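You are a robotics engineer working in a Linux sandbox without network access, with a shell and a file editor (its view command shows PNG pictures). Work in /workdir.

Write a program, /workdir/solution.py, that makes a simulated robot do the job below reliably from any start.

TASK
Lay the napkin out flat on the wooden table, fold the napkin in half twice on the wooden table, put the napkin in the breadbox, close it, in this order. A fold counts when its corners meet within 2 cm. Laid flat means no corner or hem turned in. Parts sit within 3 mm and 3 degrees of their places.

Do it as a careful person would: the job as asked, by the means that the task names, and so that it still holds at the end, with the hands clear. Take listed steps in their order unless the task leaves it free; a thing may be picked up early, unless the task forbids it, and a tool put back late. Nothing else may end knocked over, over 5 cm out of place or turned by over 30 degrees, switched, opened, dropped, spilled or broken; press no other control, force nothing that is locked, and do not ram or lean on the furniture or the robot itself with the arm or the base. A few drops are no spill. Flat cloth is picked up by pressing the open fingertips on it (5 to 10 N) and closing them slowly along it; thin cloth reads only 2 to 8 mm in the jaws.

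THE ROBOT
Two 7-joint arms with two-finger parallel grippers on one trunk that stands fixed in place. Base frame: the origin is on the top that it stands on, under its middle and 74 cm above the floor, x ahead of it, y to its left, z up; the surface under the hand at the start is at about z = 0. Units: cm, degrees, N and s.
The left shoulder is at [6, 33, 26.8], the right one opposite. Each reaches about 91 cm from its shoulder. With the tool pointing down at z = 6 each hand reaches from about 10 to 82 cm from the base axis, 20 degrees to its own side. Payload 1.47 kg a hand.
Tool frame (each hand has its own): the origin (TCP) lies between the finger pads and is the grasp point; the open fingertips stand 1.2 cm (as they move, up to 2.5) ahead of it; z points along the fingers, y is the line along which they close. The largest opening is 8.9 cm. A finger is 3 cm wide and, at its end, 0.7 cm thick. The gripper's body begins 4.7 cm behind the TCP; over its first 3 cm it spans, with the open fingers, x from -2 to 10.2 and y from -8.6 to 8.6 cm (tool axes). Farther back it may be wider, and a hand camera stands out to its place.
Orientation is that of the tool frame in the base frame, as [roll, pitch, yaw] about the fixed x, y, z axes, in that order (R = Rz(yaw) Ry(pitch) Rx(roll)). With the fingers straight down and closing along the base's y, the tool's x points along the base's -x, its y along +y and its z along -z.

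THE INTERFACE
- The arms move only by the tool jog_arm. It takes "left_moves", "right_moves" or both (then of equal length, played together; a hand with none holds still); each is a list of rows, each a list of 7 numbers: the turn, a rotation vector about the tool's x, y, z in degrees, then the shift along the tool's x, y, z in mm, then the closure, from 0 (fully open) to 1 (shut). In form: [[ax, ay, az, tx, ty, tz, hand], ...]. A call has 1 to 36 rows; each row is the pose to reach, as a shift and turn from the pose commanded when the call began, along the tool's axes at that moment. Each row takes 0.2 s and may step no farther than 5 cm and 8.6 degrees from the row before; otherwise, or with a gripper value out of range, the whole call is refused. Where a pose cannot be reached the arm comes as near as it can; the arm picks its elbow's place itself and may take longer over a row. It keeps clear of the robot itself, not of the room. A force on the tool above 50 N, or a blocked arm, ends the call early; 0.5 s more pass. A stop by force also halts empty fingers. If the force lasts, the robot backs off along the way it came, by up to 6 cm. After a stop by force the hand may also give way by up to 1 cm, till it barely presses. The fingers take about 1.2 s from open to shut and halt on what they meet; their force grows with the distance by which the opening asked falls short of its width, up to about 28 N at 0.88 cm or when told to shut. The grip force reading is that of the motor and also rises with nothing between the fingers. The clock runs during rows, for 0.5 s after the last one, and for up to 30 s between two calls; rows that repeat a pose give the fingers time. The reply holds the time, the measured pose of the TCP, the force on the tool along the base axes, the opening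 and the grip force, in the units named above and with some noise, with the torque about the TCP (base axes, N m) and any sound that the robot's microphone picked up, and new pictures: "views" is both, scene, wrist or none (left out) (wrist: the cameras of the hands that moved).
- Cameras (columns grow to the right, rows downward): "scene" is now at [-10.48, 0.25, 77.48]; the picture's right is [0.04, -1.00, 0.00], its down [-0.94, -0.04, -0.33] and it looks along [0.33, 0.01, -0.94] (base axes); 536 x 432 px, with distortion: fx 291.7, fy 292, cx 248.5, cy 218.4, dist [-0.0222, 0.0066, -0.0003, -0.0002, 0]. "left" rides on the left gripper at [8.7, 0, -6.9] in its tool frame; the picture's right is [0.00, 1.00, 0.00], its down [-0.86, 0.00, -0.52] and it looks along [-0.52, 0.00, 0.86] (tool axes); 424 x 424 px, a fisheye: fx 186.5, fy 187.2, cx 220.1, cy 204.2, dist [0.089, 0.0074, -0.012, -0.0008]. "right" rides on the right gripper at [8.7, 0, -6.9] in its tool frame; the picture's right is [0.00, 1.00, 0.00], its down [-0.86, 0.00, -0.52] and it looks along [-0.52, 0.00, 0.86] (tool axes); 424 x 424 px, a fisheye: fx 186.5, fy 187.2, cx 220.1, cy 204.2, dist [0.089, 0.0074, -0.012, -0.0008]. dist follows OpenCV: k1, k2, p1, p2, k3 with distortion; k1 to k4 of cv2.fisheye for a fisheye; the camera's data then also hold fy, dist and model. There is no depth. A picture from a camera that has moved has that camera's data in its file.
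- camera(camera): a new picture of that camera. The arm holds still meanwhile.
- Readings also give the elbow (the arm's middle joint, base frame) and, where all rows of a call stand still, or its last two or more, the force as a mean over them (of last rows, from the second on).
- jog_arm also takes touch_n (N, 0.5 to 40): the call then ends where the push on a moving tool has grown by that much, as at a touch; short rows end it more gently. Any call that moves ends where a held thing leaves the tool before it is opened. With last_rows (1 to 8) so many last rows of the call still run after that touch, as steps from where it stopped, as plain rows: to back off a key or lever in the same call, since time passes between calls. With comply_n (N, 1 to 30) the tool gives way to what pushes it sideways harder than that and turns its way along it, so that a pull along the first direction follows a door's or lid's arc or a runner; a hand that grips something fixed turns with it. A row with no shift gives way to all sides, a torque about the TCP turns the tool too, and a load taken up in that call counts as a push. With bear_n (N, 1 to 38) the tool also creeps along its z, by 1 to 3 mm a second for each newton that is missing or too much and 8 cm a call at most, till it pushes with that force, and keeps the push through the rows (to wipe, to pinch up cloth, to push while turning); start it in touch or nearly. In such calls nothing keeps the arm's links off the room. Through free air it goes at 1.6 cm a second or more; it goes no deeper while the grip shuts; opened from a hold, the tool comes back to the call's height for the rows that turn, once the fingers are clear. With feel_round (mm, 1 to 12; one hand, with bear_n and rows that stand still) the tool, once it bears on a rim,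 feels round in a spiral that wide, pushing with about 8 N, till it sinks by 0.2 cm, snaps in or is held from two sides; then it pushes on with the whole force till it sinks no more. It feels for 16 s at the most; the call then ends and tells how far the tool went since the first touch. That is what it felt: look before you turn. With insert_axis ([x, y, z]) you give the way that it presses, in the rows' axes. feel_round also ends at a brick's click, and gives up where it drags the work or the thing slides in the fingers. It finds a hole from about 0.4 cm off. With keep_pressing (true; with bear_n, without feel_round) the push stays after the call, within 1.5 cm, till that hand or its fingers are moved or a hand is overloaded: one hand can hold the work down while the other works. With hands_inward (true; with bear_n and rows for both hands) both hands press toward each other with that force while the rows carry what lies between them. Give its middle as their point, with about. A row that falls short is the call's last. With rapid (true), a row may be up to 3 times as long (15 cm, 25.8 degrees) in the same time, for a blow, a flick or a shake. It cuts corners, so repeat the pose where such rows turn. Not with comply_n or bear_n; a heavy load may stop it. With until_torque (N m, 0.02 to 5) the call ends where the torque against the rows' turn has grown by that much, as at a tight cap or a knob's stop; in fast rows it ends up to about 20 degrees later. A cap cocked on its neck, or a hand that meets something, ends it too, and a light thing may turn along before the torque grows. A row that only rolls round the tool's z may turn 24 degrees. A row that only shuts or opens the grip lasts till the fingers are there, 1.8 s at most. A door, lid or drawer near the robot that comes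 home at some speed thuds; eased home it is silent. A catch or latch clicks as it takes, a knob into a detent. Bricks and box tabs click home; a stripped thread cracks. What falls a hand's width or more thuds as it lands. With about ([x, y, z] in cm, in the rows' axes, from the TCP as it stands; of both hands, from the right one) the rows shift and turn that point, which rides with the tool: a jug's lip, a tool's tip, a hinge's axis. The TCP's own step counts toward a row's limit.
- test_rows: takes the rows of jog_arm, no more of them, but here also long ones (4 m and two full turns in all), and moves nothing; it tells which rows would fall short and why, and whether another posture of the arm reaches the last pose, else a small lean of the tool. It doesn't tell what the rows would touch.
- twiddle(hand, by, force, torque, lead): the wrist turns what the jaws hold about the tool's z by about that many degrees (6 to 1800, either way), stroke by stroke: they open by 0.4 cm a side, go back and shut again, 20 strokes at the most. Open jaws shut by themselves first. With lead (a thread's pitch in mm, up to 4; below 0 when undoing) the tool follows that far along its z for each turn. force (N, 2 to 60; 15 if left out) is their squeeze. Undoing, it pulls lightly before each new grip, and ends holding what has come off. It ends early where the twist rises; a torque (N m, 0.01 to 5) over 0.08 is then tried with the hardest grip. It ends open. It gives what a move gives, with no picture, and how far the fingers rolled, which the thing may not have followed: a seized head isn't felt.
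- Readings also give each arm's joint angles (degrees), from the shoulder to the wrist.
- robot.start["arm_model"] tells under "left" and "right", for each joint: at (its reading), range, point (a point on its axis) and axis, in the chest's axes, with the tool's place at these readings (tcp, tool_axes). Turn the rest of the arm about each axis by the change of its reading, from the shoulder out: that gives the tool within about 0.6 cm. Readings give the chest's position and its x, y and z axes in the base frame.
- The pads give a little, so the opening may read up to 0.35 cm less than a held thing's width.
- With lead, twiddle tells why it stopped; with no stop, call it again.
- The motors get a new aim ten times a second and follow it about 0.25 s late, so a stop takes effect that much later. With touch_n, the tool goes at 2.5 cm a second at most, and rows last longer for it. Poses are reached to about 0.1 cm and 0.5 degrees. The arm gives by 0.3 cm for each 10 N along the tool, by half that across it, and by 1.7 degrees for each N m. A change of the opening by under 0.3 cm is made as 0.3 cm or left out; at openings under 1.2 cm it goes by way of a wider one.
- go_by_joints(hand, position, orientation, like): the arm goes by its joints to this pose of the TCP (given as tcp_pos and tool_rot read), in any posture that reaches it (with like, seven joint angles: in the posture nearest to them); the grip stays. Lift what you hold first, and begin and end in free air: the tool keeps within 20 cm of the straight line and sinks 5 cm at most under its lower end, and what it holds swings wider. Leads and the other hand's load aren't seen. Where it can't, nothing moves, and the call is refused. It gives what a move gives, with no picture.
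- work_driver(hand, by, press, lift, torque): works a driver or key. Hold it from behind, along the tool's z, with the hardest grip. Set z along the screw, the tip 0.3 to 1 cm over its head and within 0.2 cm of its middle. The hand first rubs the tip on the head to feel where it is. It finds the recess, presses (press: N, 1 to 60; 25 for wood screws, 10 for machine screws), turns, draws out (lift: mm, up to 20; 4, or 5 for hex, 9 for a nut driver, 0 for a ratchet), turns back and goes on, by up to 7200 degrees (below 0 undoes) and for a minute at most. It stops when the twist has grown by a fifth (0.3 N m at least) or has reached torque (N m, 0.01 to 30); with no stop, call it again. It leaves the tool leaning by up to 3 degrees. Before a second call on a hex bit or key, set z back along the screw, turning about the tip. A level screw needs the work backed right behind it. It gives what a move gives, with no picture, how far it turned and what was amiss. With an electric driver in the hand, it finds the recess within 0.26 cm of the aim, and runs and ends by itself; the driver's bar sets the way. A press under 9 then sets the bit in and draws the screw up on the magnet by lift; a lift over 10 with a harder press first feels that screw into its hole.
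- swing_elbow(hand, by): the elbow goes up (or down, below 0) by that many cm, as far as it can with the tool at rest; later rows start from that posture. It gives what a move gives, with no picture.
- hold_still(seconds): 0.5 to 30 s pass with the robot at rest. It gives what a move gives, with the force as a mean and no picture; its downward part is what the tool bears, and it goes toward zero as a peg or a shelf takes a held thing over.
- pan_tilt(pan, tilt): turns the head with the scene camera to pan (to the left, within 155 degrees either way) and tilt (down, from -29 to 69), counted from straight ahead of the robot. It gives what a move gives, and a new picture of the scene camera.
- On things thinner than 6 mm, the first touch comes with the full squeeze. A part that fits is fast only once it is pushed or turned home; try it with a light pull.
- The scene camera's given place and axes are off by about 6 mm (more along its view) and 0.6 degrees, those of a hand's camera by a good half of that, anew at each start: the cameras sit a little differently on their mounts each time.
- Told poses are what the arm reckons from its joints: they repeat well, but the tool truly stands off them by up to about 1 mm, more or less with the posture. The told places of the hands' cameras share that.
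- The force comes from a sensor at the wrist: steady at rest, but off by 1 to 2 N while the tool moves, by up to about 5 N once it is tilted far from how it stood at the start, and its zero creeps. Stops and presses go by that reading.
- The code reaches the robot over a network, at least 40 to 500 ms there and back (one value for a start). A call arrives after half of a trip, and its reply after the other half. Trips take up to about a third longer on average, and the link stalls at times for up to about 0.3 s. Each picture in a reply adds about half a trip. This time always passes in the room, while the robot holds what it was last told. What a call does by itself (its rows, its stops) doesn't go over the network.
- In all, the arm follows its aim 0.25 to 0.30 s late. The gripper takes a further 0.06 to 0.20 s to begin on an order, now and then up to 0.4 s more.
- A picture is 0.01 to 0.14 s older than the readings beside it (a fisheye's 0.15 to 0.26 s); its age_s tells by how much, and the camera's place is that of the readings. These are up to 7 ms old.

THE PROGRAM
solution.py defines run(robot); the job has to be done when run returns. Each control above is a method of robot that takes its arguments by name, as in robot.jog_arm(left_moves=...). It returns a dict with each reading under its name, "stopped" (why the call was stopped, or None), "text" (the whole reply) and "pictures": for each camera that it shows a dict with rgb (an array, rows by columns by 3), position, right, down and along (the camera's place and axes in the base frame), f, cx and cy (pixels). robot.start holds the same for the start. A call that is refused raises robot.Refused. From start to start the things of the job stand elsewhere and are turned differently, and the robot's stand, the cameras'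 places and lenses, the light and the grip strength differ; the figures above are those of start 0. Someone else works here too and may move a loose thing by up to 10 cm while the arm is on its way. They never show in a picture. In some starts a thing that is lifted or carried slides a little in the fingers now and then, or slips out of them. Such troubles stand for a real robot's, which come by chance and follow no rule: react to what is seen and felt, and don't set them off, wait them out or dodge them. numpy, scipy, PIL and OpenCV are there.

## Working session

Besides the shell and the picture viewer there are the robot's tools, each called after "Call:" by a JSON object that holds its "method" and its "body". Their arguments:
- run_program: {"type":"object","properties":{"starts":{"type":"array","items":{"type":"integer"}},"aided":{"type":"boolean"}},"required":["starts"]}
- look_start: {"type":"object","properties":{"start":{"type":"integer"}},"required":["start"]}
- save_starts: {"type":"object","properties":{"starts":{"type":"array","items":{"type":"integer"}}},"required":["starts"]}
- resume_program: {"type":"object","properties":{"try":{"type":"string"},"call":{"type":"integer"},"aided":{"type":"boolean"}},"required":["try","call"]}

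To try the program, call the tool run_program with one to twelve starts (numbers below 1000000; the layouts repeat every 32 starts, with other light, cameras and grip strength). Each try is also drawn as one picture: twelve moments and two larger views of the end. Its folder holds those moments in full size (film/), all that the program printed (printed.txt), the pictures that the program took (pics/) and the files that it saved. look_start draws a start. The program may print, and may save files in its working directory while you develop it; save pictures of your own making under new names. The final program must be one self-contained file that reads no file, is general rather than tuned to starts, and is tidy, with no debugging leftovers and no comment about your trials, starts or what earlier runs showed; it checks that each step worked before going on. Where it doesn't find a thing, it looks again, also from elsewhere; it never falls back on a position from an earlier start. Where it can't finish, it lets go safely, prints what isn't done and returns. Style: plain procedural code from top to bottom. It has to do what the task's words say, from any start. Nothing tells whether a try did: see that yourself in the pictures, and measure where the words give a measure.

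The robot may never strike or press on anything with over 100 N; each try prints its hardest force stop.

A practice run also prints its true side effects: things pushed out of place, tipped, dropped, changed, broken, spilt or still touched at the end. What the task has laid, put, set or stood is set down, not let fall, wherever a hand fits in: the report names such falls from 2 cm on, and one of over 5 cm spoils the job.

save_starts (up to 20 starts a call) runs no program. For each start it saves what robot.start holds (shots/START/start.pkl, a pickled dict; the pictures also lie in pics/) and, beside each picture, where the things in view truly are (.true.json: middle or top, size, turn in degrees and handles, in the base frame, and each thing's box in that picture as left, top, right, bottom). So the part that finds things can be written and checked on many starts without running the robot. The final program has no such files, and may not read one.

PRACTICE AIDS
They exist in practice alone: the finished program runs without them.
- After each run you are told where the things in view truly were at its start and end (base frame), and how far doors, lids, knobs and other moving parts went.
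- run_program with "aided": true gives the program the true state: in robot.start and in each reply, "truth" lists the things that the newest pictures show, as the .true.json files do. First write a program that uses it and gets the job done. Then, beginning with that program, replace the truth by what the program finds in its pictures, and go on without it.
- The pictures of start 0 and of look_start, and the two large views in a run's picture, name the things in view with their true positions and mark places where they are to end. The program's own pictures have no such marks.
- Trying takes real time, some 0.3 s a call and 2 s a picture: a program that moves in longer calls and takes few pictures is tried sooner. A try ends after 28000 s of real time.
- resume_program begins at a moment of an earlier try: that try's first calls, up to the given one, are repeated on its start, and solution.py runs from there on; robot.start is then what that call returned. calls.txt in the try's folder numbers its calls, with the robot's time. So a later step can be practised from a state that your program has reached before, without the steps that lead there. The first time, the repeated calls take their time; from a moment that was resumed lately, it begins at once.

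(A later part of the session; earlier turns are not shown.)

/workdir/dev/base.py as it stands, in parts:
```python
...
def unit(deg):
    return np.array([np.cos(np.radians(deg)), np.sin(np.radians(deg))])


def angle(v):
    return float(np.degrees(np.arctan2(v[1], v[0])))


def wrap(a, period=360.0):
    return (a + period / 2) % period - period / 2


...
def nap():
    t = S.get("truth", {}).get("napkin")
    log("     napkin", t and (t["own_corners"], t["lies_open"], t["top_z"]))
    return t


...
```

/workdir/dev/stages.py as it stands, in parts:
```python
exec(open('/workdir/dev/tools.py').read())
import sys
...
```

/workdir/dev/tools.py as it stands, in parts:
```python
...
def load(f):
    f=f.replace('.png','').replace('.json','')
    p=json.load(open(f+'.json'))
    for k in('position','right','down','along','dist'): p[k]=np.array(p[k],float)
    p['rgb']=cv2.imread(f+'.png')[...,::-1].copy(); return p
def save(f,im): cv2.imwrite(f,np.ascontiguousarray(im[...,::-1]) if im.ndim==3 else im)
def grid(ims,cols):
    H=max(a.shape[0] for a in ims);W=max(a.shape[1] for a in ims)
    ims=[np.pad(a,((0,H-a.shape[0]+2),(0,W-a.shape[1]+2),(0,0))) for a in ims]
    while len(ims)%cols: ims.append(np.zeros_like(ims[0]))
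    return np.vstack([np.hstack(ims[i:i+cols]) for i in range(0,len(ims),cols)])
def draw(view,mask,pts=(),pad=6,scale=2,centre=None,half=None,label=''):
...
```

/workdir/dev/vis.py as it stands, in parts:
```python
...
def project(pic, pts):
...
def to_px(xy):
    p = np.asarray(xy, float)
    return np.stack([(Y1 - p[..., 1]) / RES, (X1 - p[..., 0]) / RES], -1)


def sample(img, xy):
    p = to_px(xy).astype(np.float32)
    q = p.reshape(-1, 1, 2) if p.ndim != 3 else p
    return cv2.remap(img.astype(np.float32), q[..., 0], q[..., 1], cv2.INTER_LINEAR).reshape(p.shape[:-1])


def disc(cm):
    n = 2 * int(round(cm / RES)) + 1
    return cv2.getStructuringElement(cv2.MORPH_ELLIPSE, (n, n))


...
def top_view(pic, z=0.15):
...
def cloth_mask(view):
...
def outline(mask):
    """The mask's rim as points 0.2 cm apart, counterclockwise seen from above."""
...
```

```bash
cd /workdir/runs; ls -ld --time-style=full-iso 00[7-9]*; for d in 00[7-9]*; do ls -l --time-style=full-iso $d/solution.py; cat $d/log.txt | cut -c1-200; done
```

```text
drwxr-xr-x 4 agent agent 4096 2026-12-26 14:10:23.903452799 +0000 007_start8
drwxr-xr-x 4 agent agent 4096 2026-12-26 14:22:42.019479776 +0000 008_start18
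-rw-r--r-- 1 agent agent 12950 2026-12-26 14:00:48.107021605 +0000 007_start8/solution.py
[begin] call=0 t=126.4 real=-0
     left [38.  22.9 27.9 -0.  -0.   0.1] force=[-0.3, 0.0, -0.1] grip_width=3.0 joint angles=[0.5, -28.8, 14.0, 134.7, 7.0, 73.5, 10.8]
     right [ 30.1 -11.   24.8  90.1   0.1   0.1] force=[-0.1, 0.3, 0.0] grip_width=3.0 joint angles=[-70.8, 51.7, 129.8, 137.9, -37.3, 83.1, -12.2]
     napkin ([[59.0, 42.4, 0.5], [55.5, 11.7, 1.6], [22.1, 12.7, 0.1], [26.5, 43.2, 0.1]], 0.9, 1.6)
[sw] call=1 t=130.6 real=5
     right [ 30.  -10.   22.  -60.2  -0.2  -0.1] force=[-0.2, 0.1, 0.0] grip_width=3.0 joint angles=[41.2, -26.7, 2.4, 143.8, 1.2, 62.8, 103.0]
[A touch] call=4 t=135.2 real=14
     right [ 24.5  14.7   2.7 -51.7   0.   -0.2] force=[-0.1, 0.1, 1.1] grip_width=3.0 joint angles=[67.5, 25.7, 1.3, 119.3, -0.8, 34.8, 121.0]
[A shut] call=7 t=142.6 real=38
     right [ 24.5  14.7   2.6 -51.7  -0.1  -0.6] force=[0.5, 0.5, 3.4] grip_width=0.0 joint angles=[67.4, 25.8, 1.4, 119.5, -0.8, 34.2, 120.9]
     napkin ([[58.9, 42.7, 0.6], [55.2, 11.6, 1.6], [23.7, 13.8, 0.0], [26.5, 43.2, 0.1]], 0.9, 1.6)
[A up] call=9 t=144.2 real=43
     right [ 26.   15.7   9.8 -51.6   0.    0.1] force=[0.4, 0.1, 0.4] grip_width=0.0 joint angles=[66.5, 20.1, 1.3, 113.5, -0.7, 46.6, 119.7]
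     napkin ([[58.9, 42.7, 0.6], [55.2, 11.6, 1.6], [22.7, 12.9, 0.1], [26.5, 43.2, 0.1]], 0.9, 1.6)
[A off] call=13 t=149.1 real=53
     right [ 24.1  14.2  11.9 -51.6   0.    0.3] force=[-0.6, -0.1, -0.1] grip_width=3.0 joint angles=[67.1, 14.6, 2.1, 117.6, -0.8, 48.1, 121.2]
     napkin ([[58.9, 42.7, 0.6], [55.2, 11.6, 1.6], [22.4, 12.6, 0.1], [26.5, 43.2, 0.1]], 0.91, 1.6)
[B touch] call=17 t=155.9 real=62
     left [ 53.1  14.    2.7 -47.7   0.1   0.2] force=[-0.3, 0.1, 0.5] grip_width=2.52 joint angles=[21.1, 25.4, 0.7, 119.7, -0.1, 34.9, -25.8]
[B shut] call=20 t=158.6 real=74
     left [ 53.2  14.    2.6 -47.7   0.    0.4] force=[-0.3, -0.2, 2.9] grip_width=0.08 joint angles=[21.0, 25.4, 0.9, 119.9, 0.1, 34.6, -26.0]
     napkin ([[59.0, 43.4, 0.6], [55.5, 11.5, 1.7], [22.9, 12.1, 0.1], [26.5, 43.3, 0.1]], 0.92, 1.7)
[B up] call=22 t=160.2 real=81
     left [ 51.5  15.5   9.8 -47.7  -0.   -0. ] force=[-0.5, 0.4, -0.7] grip_width=0.08 joint angles=[20.3, 13.6, 0.8, 123.0, -0.3, 43.4, -26.5]
     napkin ([[59.2, 43.3, 0.1], [51.2, 14.9, 2.9], [23.0, 12.1, 0.1], [26.5, 43.3, 0.1]], 0.88, 7.6)
[B off] call=26 t=165.1 real=99
     left [ 53.4  13.6  11.9 -47.8   0.    0. ] force=[0.0, 0.2, -0.3] grip_width=2.48 joint angles=[20.6, 15.6, 1.7, 116.1, -0.6, 48.4, -25.0]
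     napkin ([[59.2, 43.4, 0.2], [52.8, 13.2, 0.1], [23.2, 12.0, 0.1], [26.5, 43.3, 0.1]], 0.92, 1.7)
[jog] call=27 t=169.6 real=104
     right [ 30.  -10.   22.   60.1  -0.3   0.1] force=[-0.1, 0.3, 0.3] grip_width=3.0 joint angles=[63.9, -28.1, -17.9, 143.6, -9.6, 63.6, -7.9]
[elbow] call=28 t=170.7 real=105
     right [ 30.  -10.   22.   60.   -0.3   0.1] force=[-0.1, 0.3, 0.2] grip_width=3.0 joint angles=[63.8, -28.1, -17.8, 143.6, -9.5, 63.6, -7.7]
-rw-r--r-- 1 agent agent 12950 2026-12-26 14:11:41.456817542 +0000 008_start18/solution.py
[begin] call=0 t=115.8 real=-0
     left [38.  22.9 28.   0.  -0.   0. ] force=[0.0, -0.1, -0.3] grip_width=3.04 joint angles=[-4.8, -29.7, 18.2, 134.6, 9.2, 74.0, 8.6]
     right [ 30.1 -11.   25.   90.2   0.2   0. ] force=[0.0, 0.0, 0.1] grip_width=3.0 joint angles=[-78.6, 45.4, 133.9, 138.4, -31.4, 78.7, -17.9]
     napkin ([[25.5, 10.7, 0.1], [26.8, 44.3, 0.5], [58.5, 43.5, 0.5], [50.5, 16.9, 0.1]], 0.81, 2.2)
[sw] call=1 t=119.6 real=5
     right [ 29.9 -10.   22.  -60.    0.1   0. ] force=[0.0, 0.1, 0.0] grip_width=3.0 joint angles=[41.5, -26.4, 2.2, 143.5, 1.1, 63.1, 102.9]
[A touch] call=4 t=123.6 real=13
     right [ 26.8  12.3   2.5 -39.2   0.1   0. ] force=[-0.1, -0.4, 0.9] grip_width=3.99 joint angles=[65.3, 24.2, 0.0, 122.1, 0.2, 33.8, 104.3]
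[A shut] call=7 t=130.9 real=45
     right [ 26.8  12.3   2.6 -39.3   0.2  -0. ] force=[0.3, 0.3, 4.5] grip_width=0.26 joint angles=[65.2, 24.2, 0.0, 122.0, 0.4, 33.9, 104.2]
     napkin ([[27.0, 12.2, 0.5], [26.5, 43.7, 0.3], [58.4, 43.4, 0.5], [50.3, 16.9, 0.1]], 0.81, 1.9)
[A up] call=9 t=132.5 real=55
     right [ 27.9  13.6   9.7 -39.3   0.   -0.1] force=[0.0, 0.0, 0.0] grip_width=0.17 joint angles=[64.8, 18.2, 0.0, 116.6, 0.1, 45.0, 104.0]
     napkin ([[28.0, 13.5, 7.6], [26.4, 43.4, 0.3], [58.3, 43.4, 0.5], [50.2, 16.9, 0.1]], 0.79, 8.6)
[A off] call=13 t=136.8 real=73
     right [ 26.4  11.8  11.8 -39.3  -0.1   0.2] force=[-0.1, -0.1, -0.3] grip_width=3.96 joint angles=[65.0, 12.4, 0.6, 120.8, -0.4, 47.0, 105.1]
     napkin ([[24.8, 9.5, 0.1], [26.2, 43.0, 0.3], [57.9, 43.3, 0.6], [50.1, 17.0, 0.1]], 0.82, 1.9)
[B touch] call=16 t=140.9 real=82
     right [ 26.6  11.8   2.6 -83.6   0.1  -0.1] force=[0.2, -0.2, 1.3] grip_width=2.48 joint angles=[64.7, 23.2, 0.5, 123.4, -0.2, 33.3, 148.9]
[B shut] call=19 t=143.3 real=94
     right [ 26.7  11.9   2.6 -83.5  -0.1  -0.1] force=[-0.3, -0.3, 3.7] grip_width=0.13 joint angles=[64.9, 23.4, 0.4, 123.2, -0.4, 33.2, 149.1]
     napkin ([[25.9, 9.4, 0.0], [25.6, 42.0, 0.3], [57.3, 43.4, 0.6], [49.8, 16.9, 0.1]], 0.8, 2.0)
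[B up] call=21 t=144.6 real=101
     right [ 27.9  13.4   9.8 -84.   -0.1  -0. ] force=[-0.1, -0.1, -0.1] grip_width=0.13 joint angles=[64.4, 17.7, 0.3, 117.1, -0.2, 45.1, 148.8]
     napkin ([[28.2, 11.0, 6.2], [25.6, 42.0, 0.3], [57.3, 43.4, 0.6], [49.8, 16.9, 0.1]], 0.78, 7.5)
[B off] call=25 t=148.5 real=117
     right [ 26.4  11.3  12.  -83.5  -0.    0.2] force=[0.0, -0.2, 0.1] grip_width=2.51 joint angles=[64.6, 11.5, 0.7, 121.7, -0.3, 47.0, 149.0]
     napkin ([[25.1, 8.6, 0.2], [25.6, 42.0, 0.3], [57.2, 43.4, 0.6], [49.7, 16.8, 0.1]], 0.81, 1.9)
[jog] call=26 t=153.2 real=122
     right [30.1 -9.9 22.  60.2 -0.  -0.2] force=[0.1, 0.0, 0.3] grip_width=2.51 joint angles=[61.2, -27.4, -15.7, 143.4, -7.8, 63.3, -9.5]
[elbow] call=27 t=154.1 real=123
     right [30.1 -9.9 22.  60.1  0.  -0.1] force=[-0.1, 0.0, 0.1] grip_width=2.51 joint angles=[61.1, -27.3, -15.6, 143.3, -7.8, 63.3, -9.3]
```

```bash
cd /workdir; cat > dev/raw.py <<'EOF'
exec(open('/workdir/dev/tools.py').read())
import sys
# raw.py out cols crop(x0,y0,x1,y1) scale files...
out,cols,crop,scale=sys.argv[1],int(sys.argv[2]),[int(a) for a in sys.argv[3].split(',')],float(sys.argv[4])
ims=[]
for f in sys.argv[5:]:
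    d=pickle.load(open(f,'rb')); im=d['pic']['rgb'][crop[1]:crop[3],crop[0]:crop[2]]
    im=cv2.resize(im,None,fx=scale,fy=scale,interpolation=cv2.INTER_CUBIC)
    t=(d['truth'] or {}).get('napkin')
    if t:
        u,v,ok=project(d['pic'],t['own_corners'])
        for a,b in zip(u,v): cv2.circle(im,(int((a-crop[0])*scale),int((b-crop[1])*scale)),4,(0,0,255),1)
    cv2.putText(im,f.split('/')[-2].split('_')[-1]+' '+f.split('/')[-1][:-4],(3,14),0,0.5,(0,255,255),1); ims.append(im)
save(out,grid(ims,cols))
EOF
python3 dev/raw.py pics/a.png 4 110,130,330,320 1.8 runs/007_start8/k*.pkl runs/008_start18/k*.pkl
```

```text
(no output)
```

View /workdir/pics/a.png

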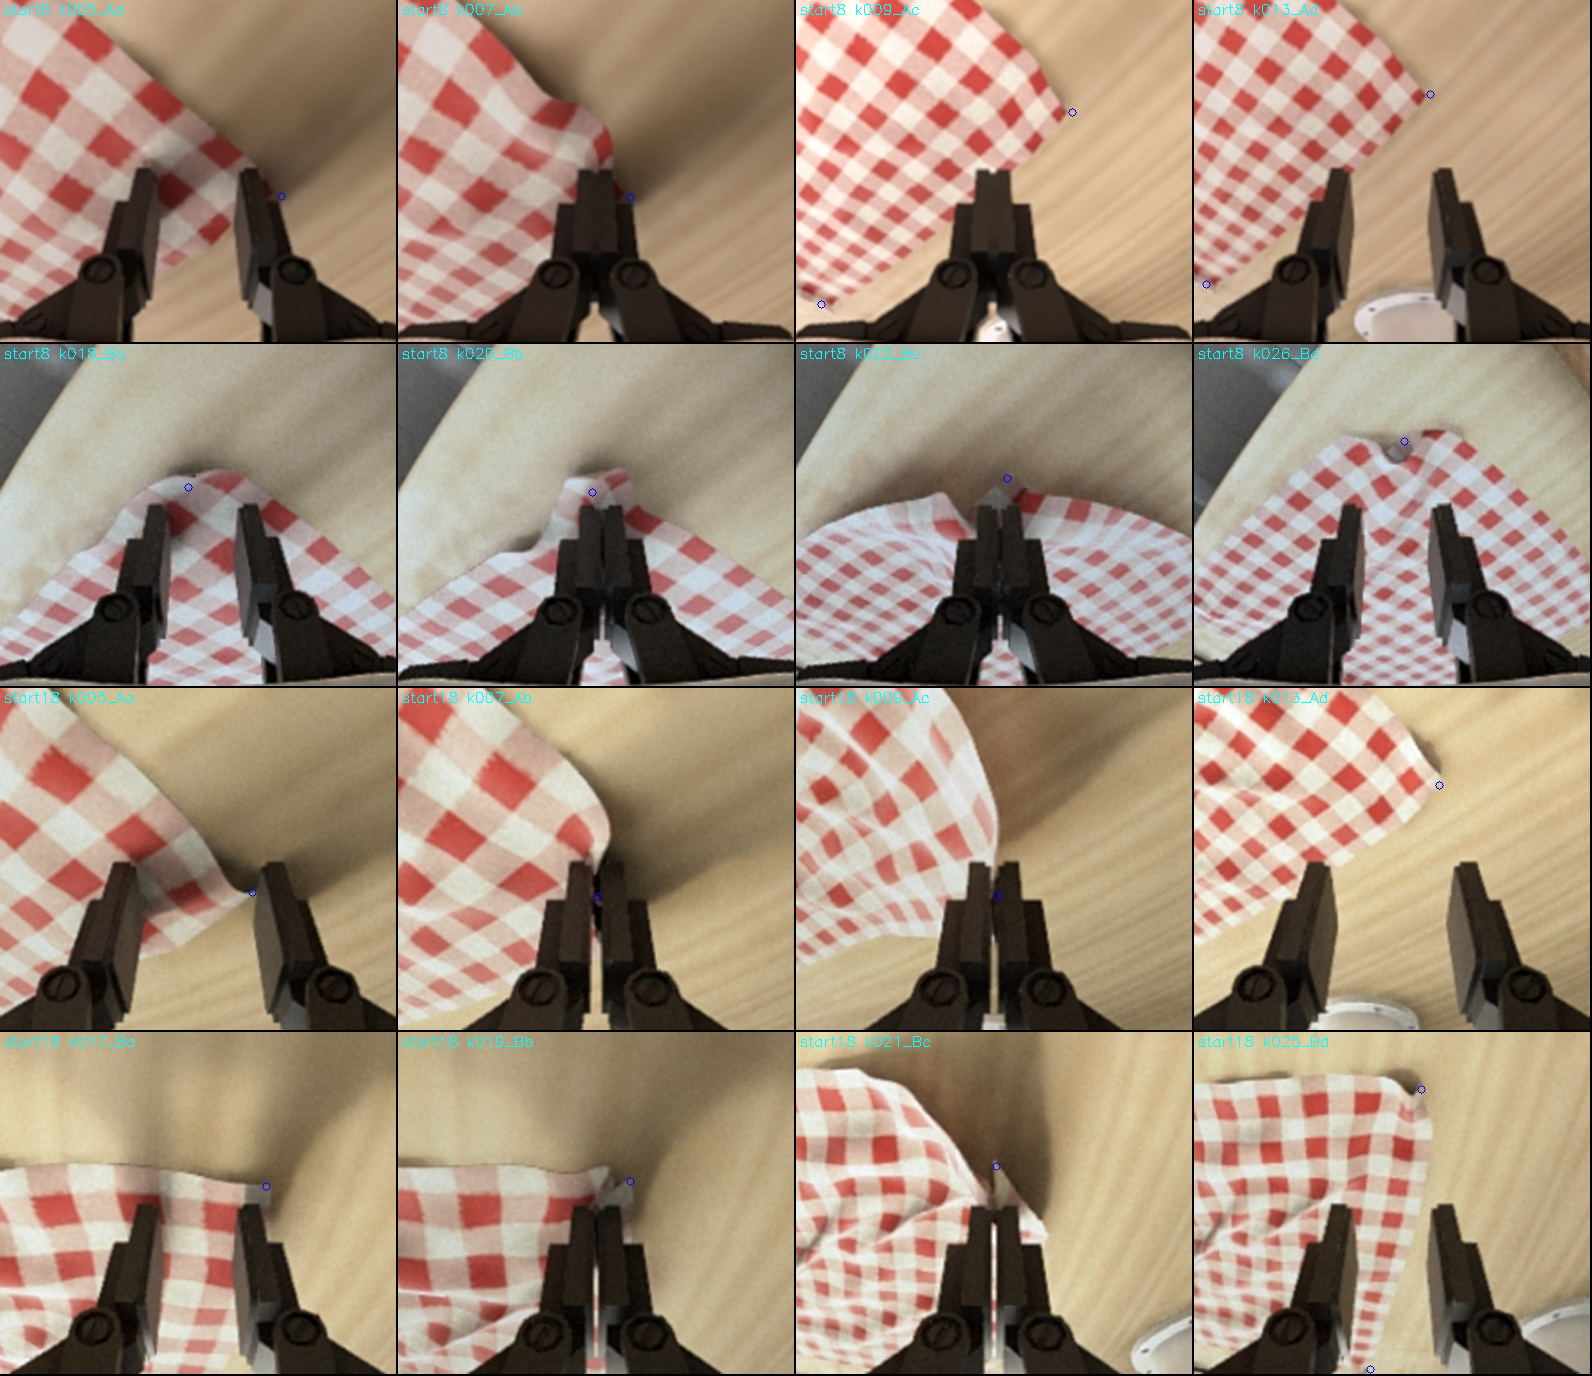

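```bash
cd /workdir/dev; cat >> vis.py <<'EOF'


CHECK = 2.8


def weave(view, mask, centres, spread=1.5):
    """Direction (modulo 90 degrees) and strength of the check pattern round each centre."""
    off = np.stack(np.meshgrid(*[np.arange(-3.2, 3.3, 0.4)] * 2), -1).reshape(-1, 2)
    pts = centres[:, None] + off
    w = sample(cv2.erode(mask, disc(0.2)), pts) * np.exp(-(off**2).sum(1) / (2 * spread**2))
    val = np.minimum(sample(view["red"], pts), 0.7)
    total = w.sum(1, keepdims=True) + 1e-6
    val = (val - (val * w).sum(1, keepdims=True) / total) * w / total
    turns = np.arange(0, 180, 3.0)
    amp = np.abs(val @ np.exp(2j * np.pi / CHECK * off @ unit(turns)))
    both = np.sqrt(amp[:, :30] * amp[:, 30:]) + (amp[:, :30] + amp[:, 30:]) / 2
    return turns[both.argmax(1)], both.max(1)


def survey(view, mask):
    """The rim with, for each point, its heading, its bend, and whether it runs along the weave as a hem does."""
    o = outline(mask)
    ahead, behind = np.roll(o, -6, 0) - o, o - np.roll(o, 6, 0)
    heading = np.degrees(np.arctan2(*(ahead + behind).T[::-1]))
    ahead, behind = np.roll(o, -12, 0) - np.roll(o, -2, 0), np.roll(o, 2, 0) - np.roll(o, 12, 0)
    bend = wrap(np.degrees(np.arctan2(*ahead.T[::-1]) - np.arctan2(*behind.T[::-1])))
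    grain, strength = weave(view, mask, o + 1.3 * unit(heading + 90).T)
    seen = sample(cv2.erode(view["ok"].astype(np.uint8), disc(0.6)), o) > 0.5
    skew = wrap(heading - grain, 90)
    return {"rim": o, "heading": heading, "bend": bend, "skew": skew, "strength": strength, "seen": seen, "hem": seen & (np.abs(skew) < 17) & (strength > 0.06)}


def hem_from(sv, i, way):
    """Index of the farthest rim point up to which a hem runs from the corner i."""
    n = len(sv["rim"])
    end, misses = i, 0
    for k in range(6, min(190, n // 2)):
        j = (i + way * k) % n
        if sv["hem"][j]:
            end, misses = j, max(0, misses - 1)
        else:
            misses += 1
        if misses > 11 or (k > 12 and abs(sv["bend"][j]) > 50):
            break
    return end


def tips(sv):
    """Convex points of the rim, each with the two hems that leave it."""
    b, o = sv["bend"], sv["rim"]
    found = []
    for i in np.flatnonzero((b > 50) & sv["seen"]):
        if b[i] < np.roll(b, 10 - i)[:21].max():
            continue
        ends = [hem_from(sv, i, way) for way in (1, -1)]
        found.append({"i": i, "at": o[i], "bend": b[i], "ends": ends, "runs": [float(np.linalg.norm(o[j] - o[i])) for j in ends],
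                      "out": angle(o[i] - (o[(i + 12) % len(o)] + o[i - 12]) / 2)})
    return found
EOF
cat > hems.py <<'EOF'
exec(open('/workdir/dev/tools.py').read())
import sys
out,cols,half,scale=sys.argv[1],int(sys.argv[2]),float(sys.argv[3]),float(sys.argv[4])
ims=[]
for f in sys.argv[5:]:
    d=pickle.load(open(f,'rb'))
    v=top_view(d['pic'],0.4); m=cloth_mask(v)
    if m.sum()<200: ims.append(np.zeros((9,9,3),np.uint8)); continue
    sv=survey(v,m); o=sv['rim']
    t=(d['truth'] or {}).get('napkin')
    pts=[(k[:2],'',(0,0,255)) for i,k in enumerate(t['own_corners'])] if t else []
    c=(o.max(0)+o.min(0))/2
    for q in tips(sv): pts.append((q['at'],'%d/%d'%tuple(q['runs']),(0,255,255)))
    im=draw(v,m*0,pts,centre=c,half=half,scale=scale,label=f.split('/')[-2].split('_')[-1]+' '+f.split('/')[-1][:-4])
    a=to_px(c+half).astype(int).clip(0)
    for p,hm in zip(o,sv['hem']):
        cv2.circle(im,tuple(((to_px(p)-a+0.5)*scale-0.5).round().astype(int).tolist()),1 if hm else 0,(0,255,0) if hm else (0,0,0),-1)
    ims.append(im)
save(out,grid(ims,cols))
EOF
cd ..; python3 dev/hems.py pics/a.png 6 19 1.75 runs/006_start*/k*_{heap,laid1,laid2}.pkl runs/006_start{8,17,5,0}/k*laid3.pkl runs/006_start{18,8}/k*flat.pkl
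```

```text
(no output)
```

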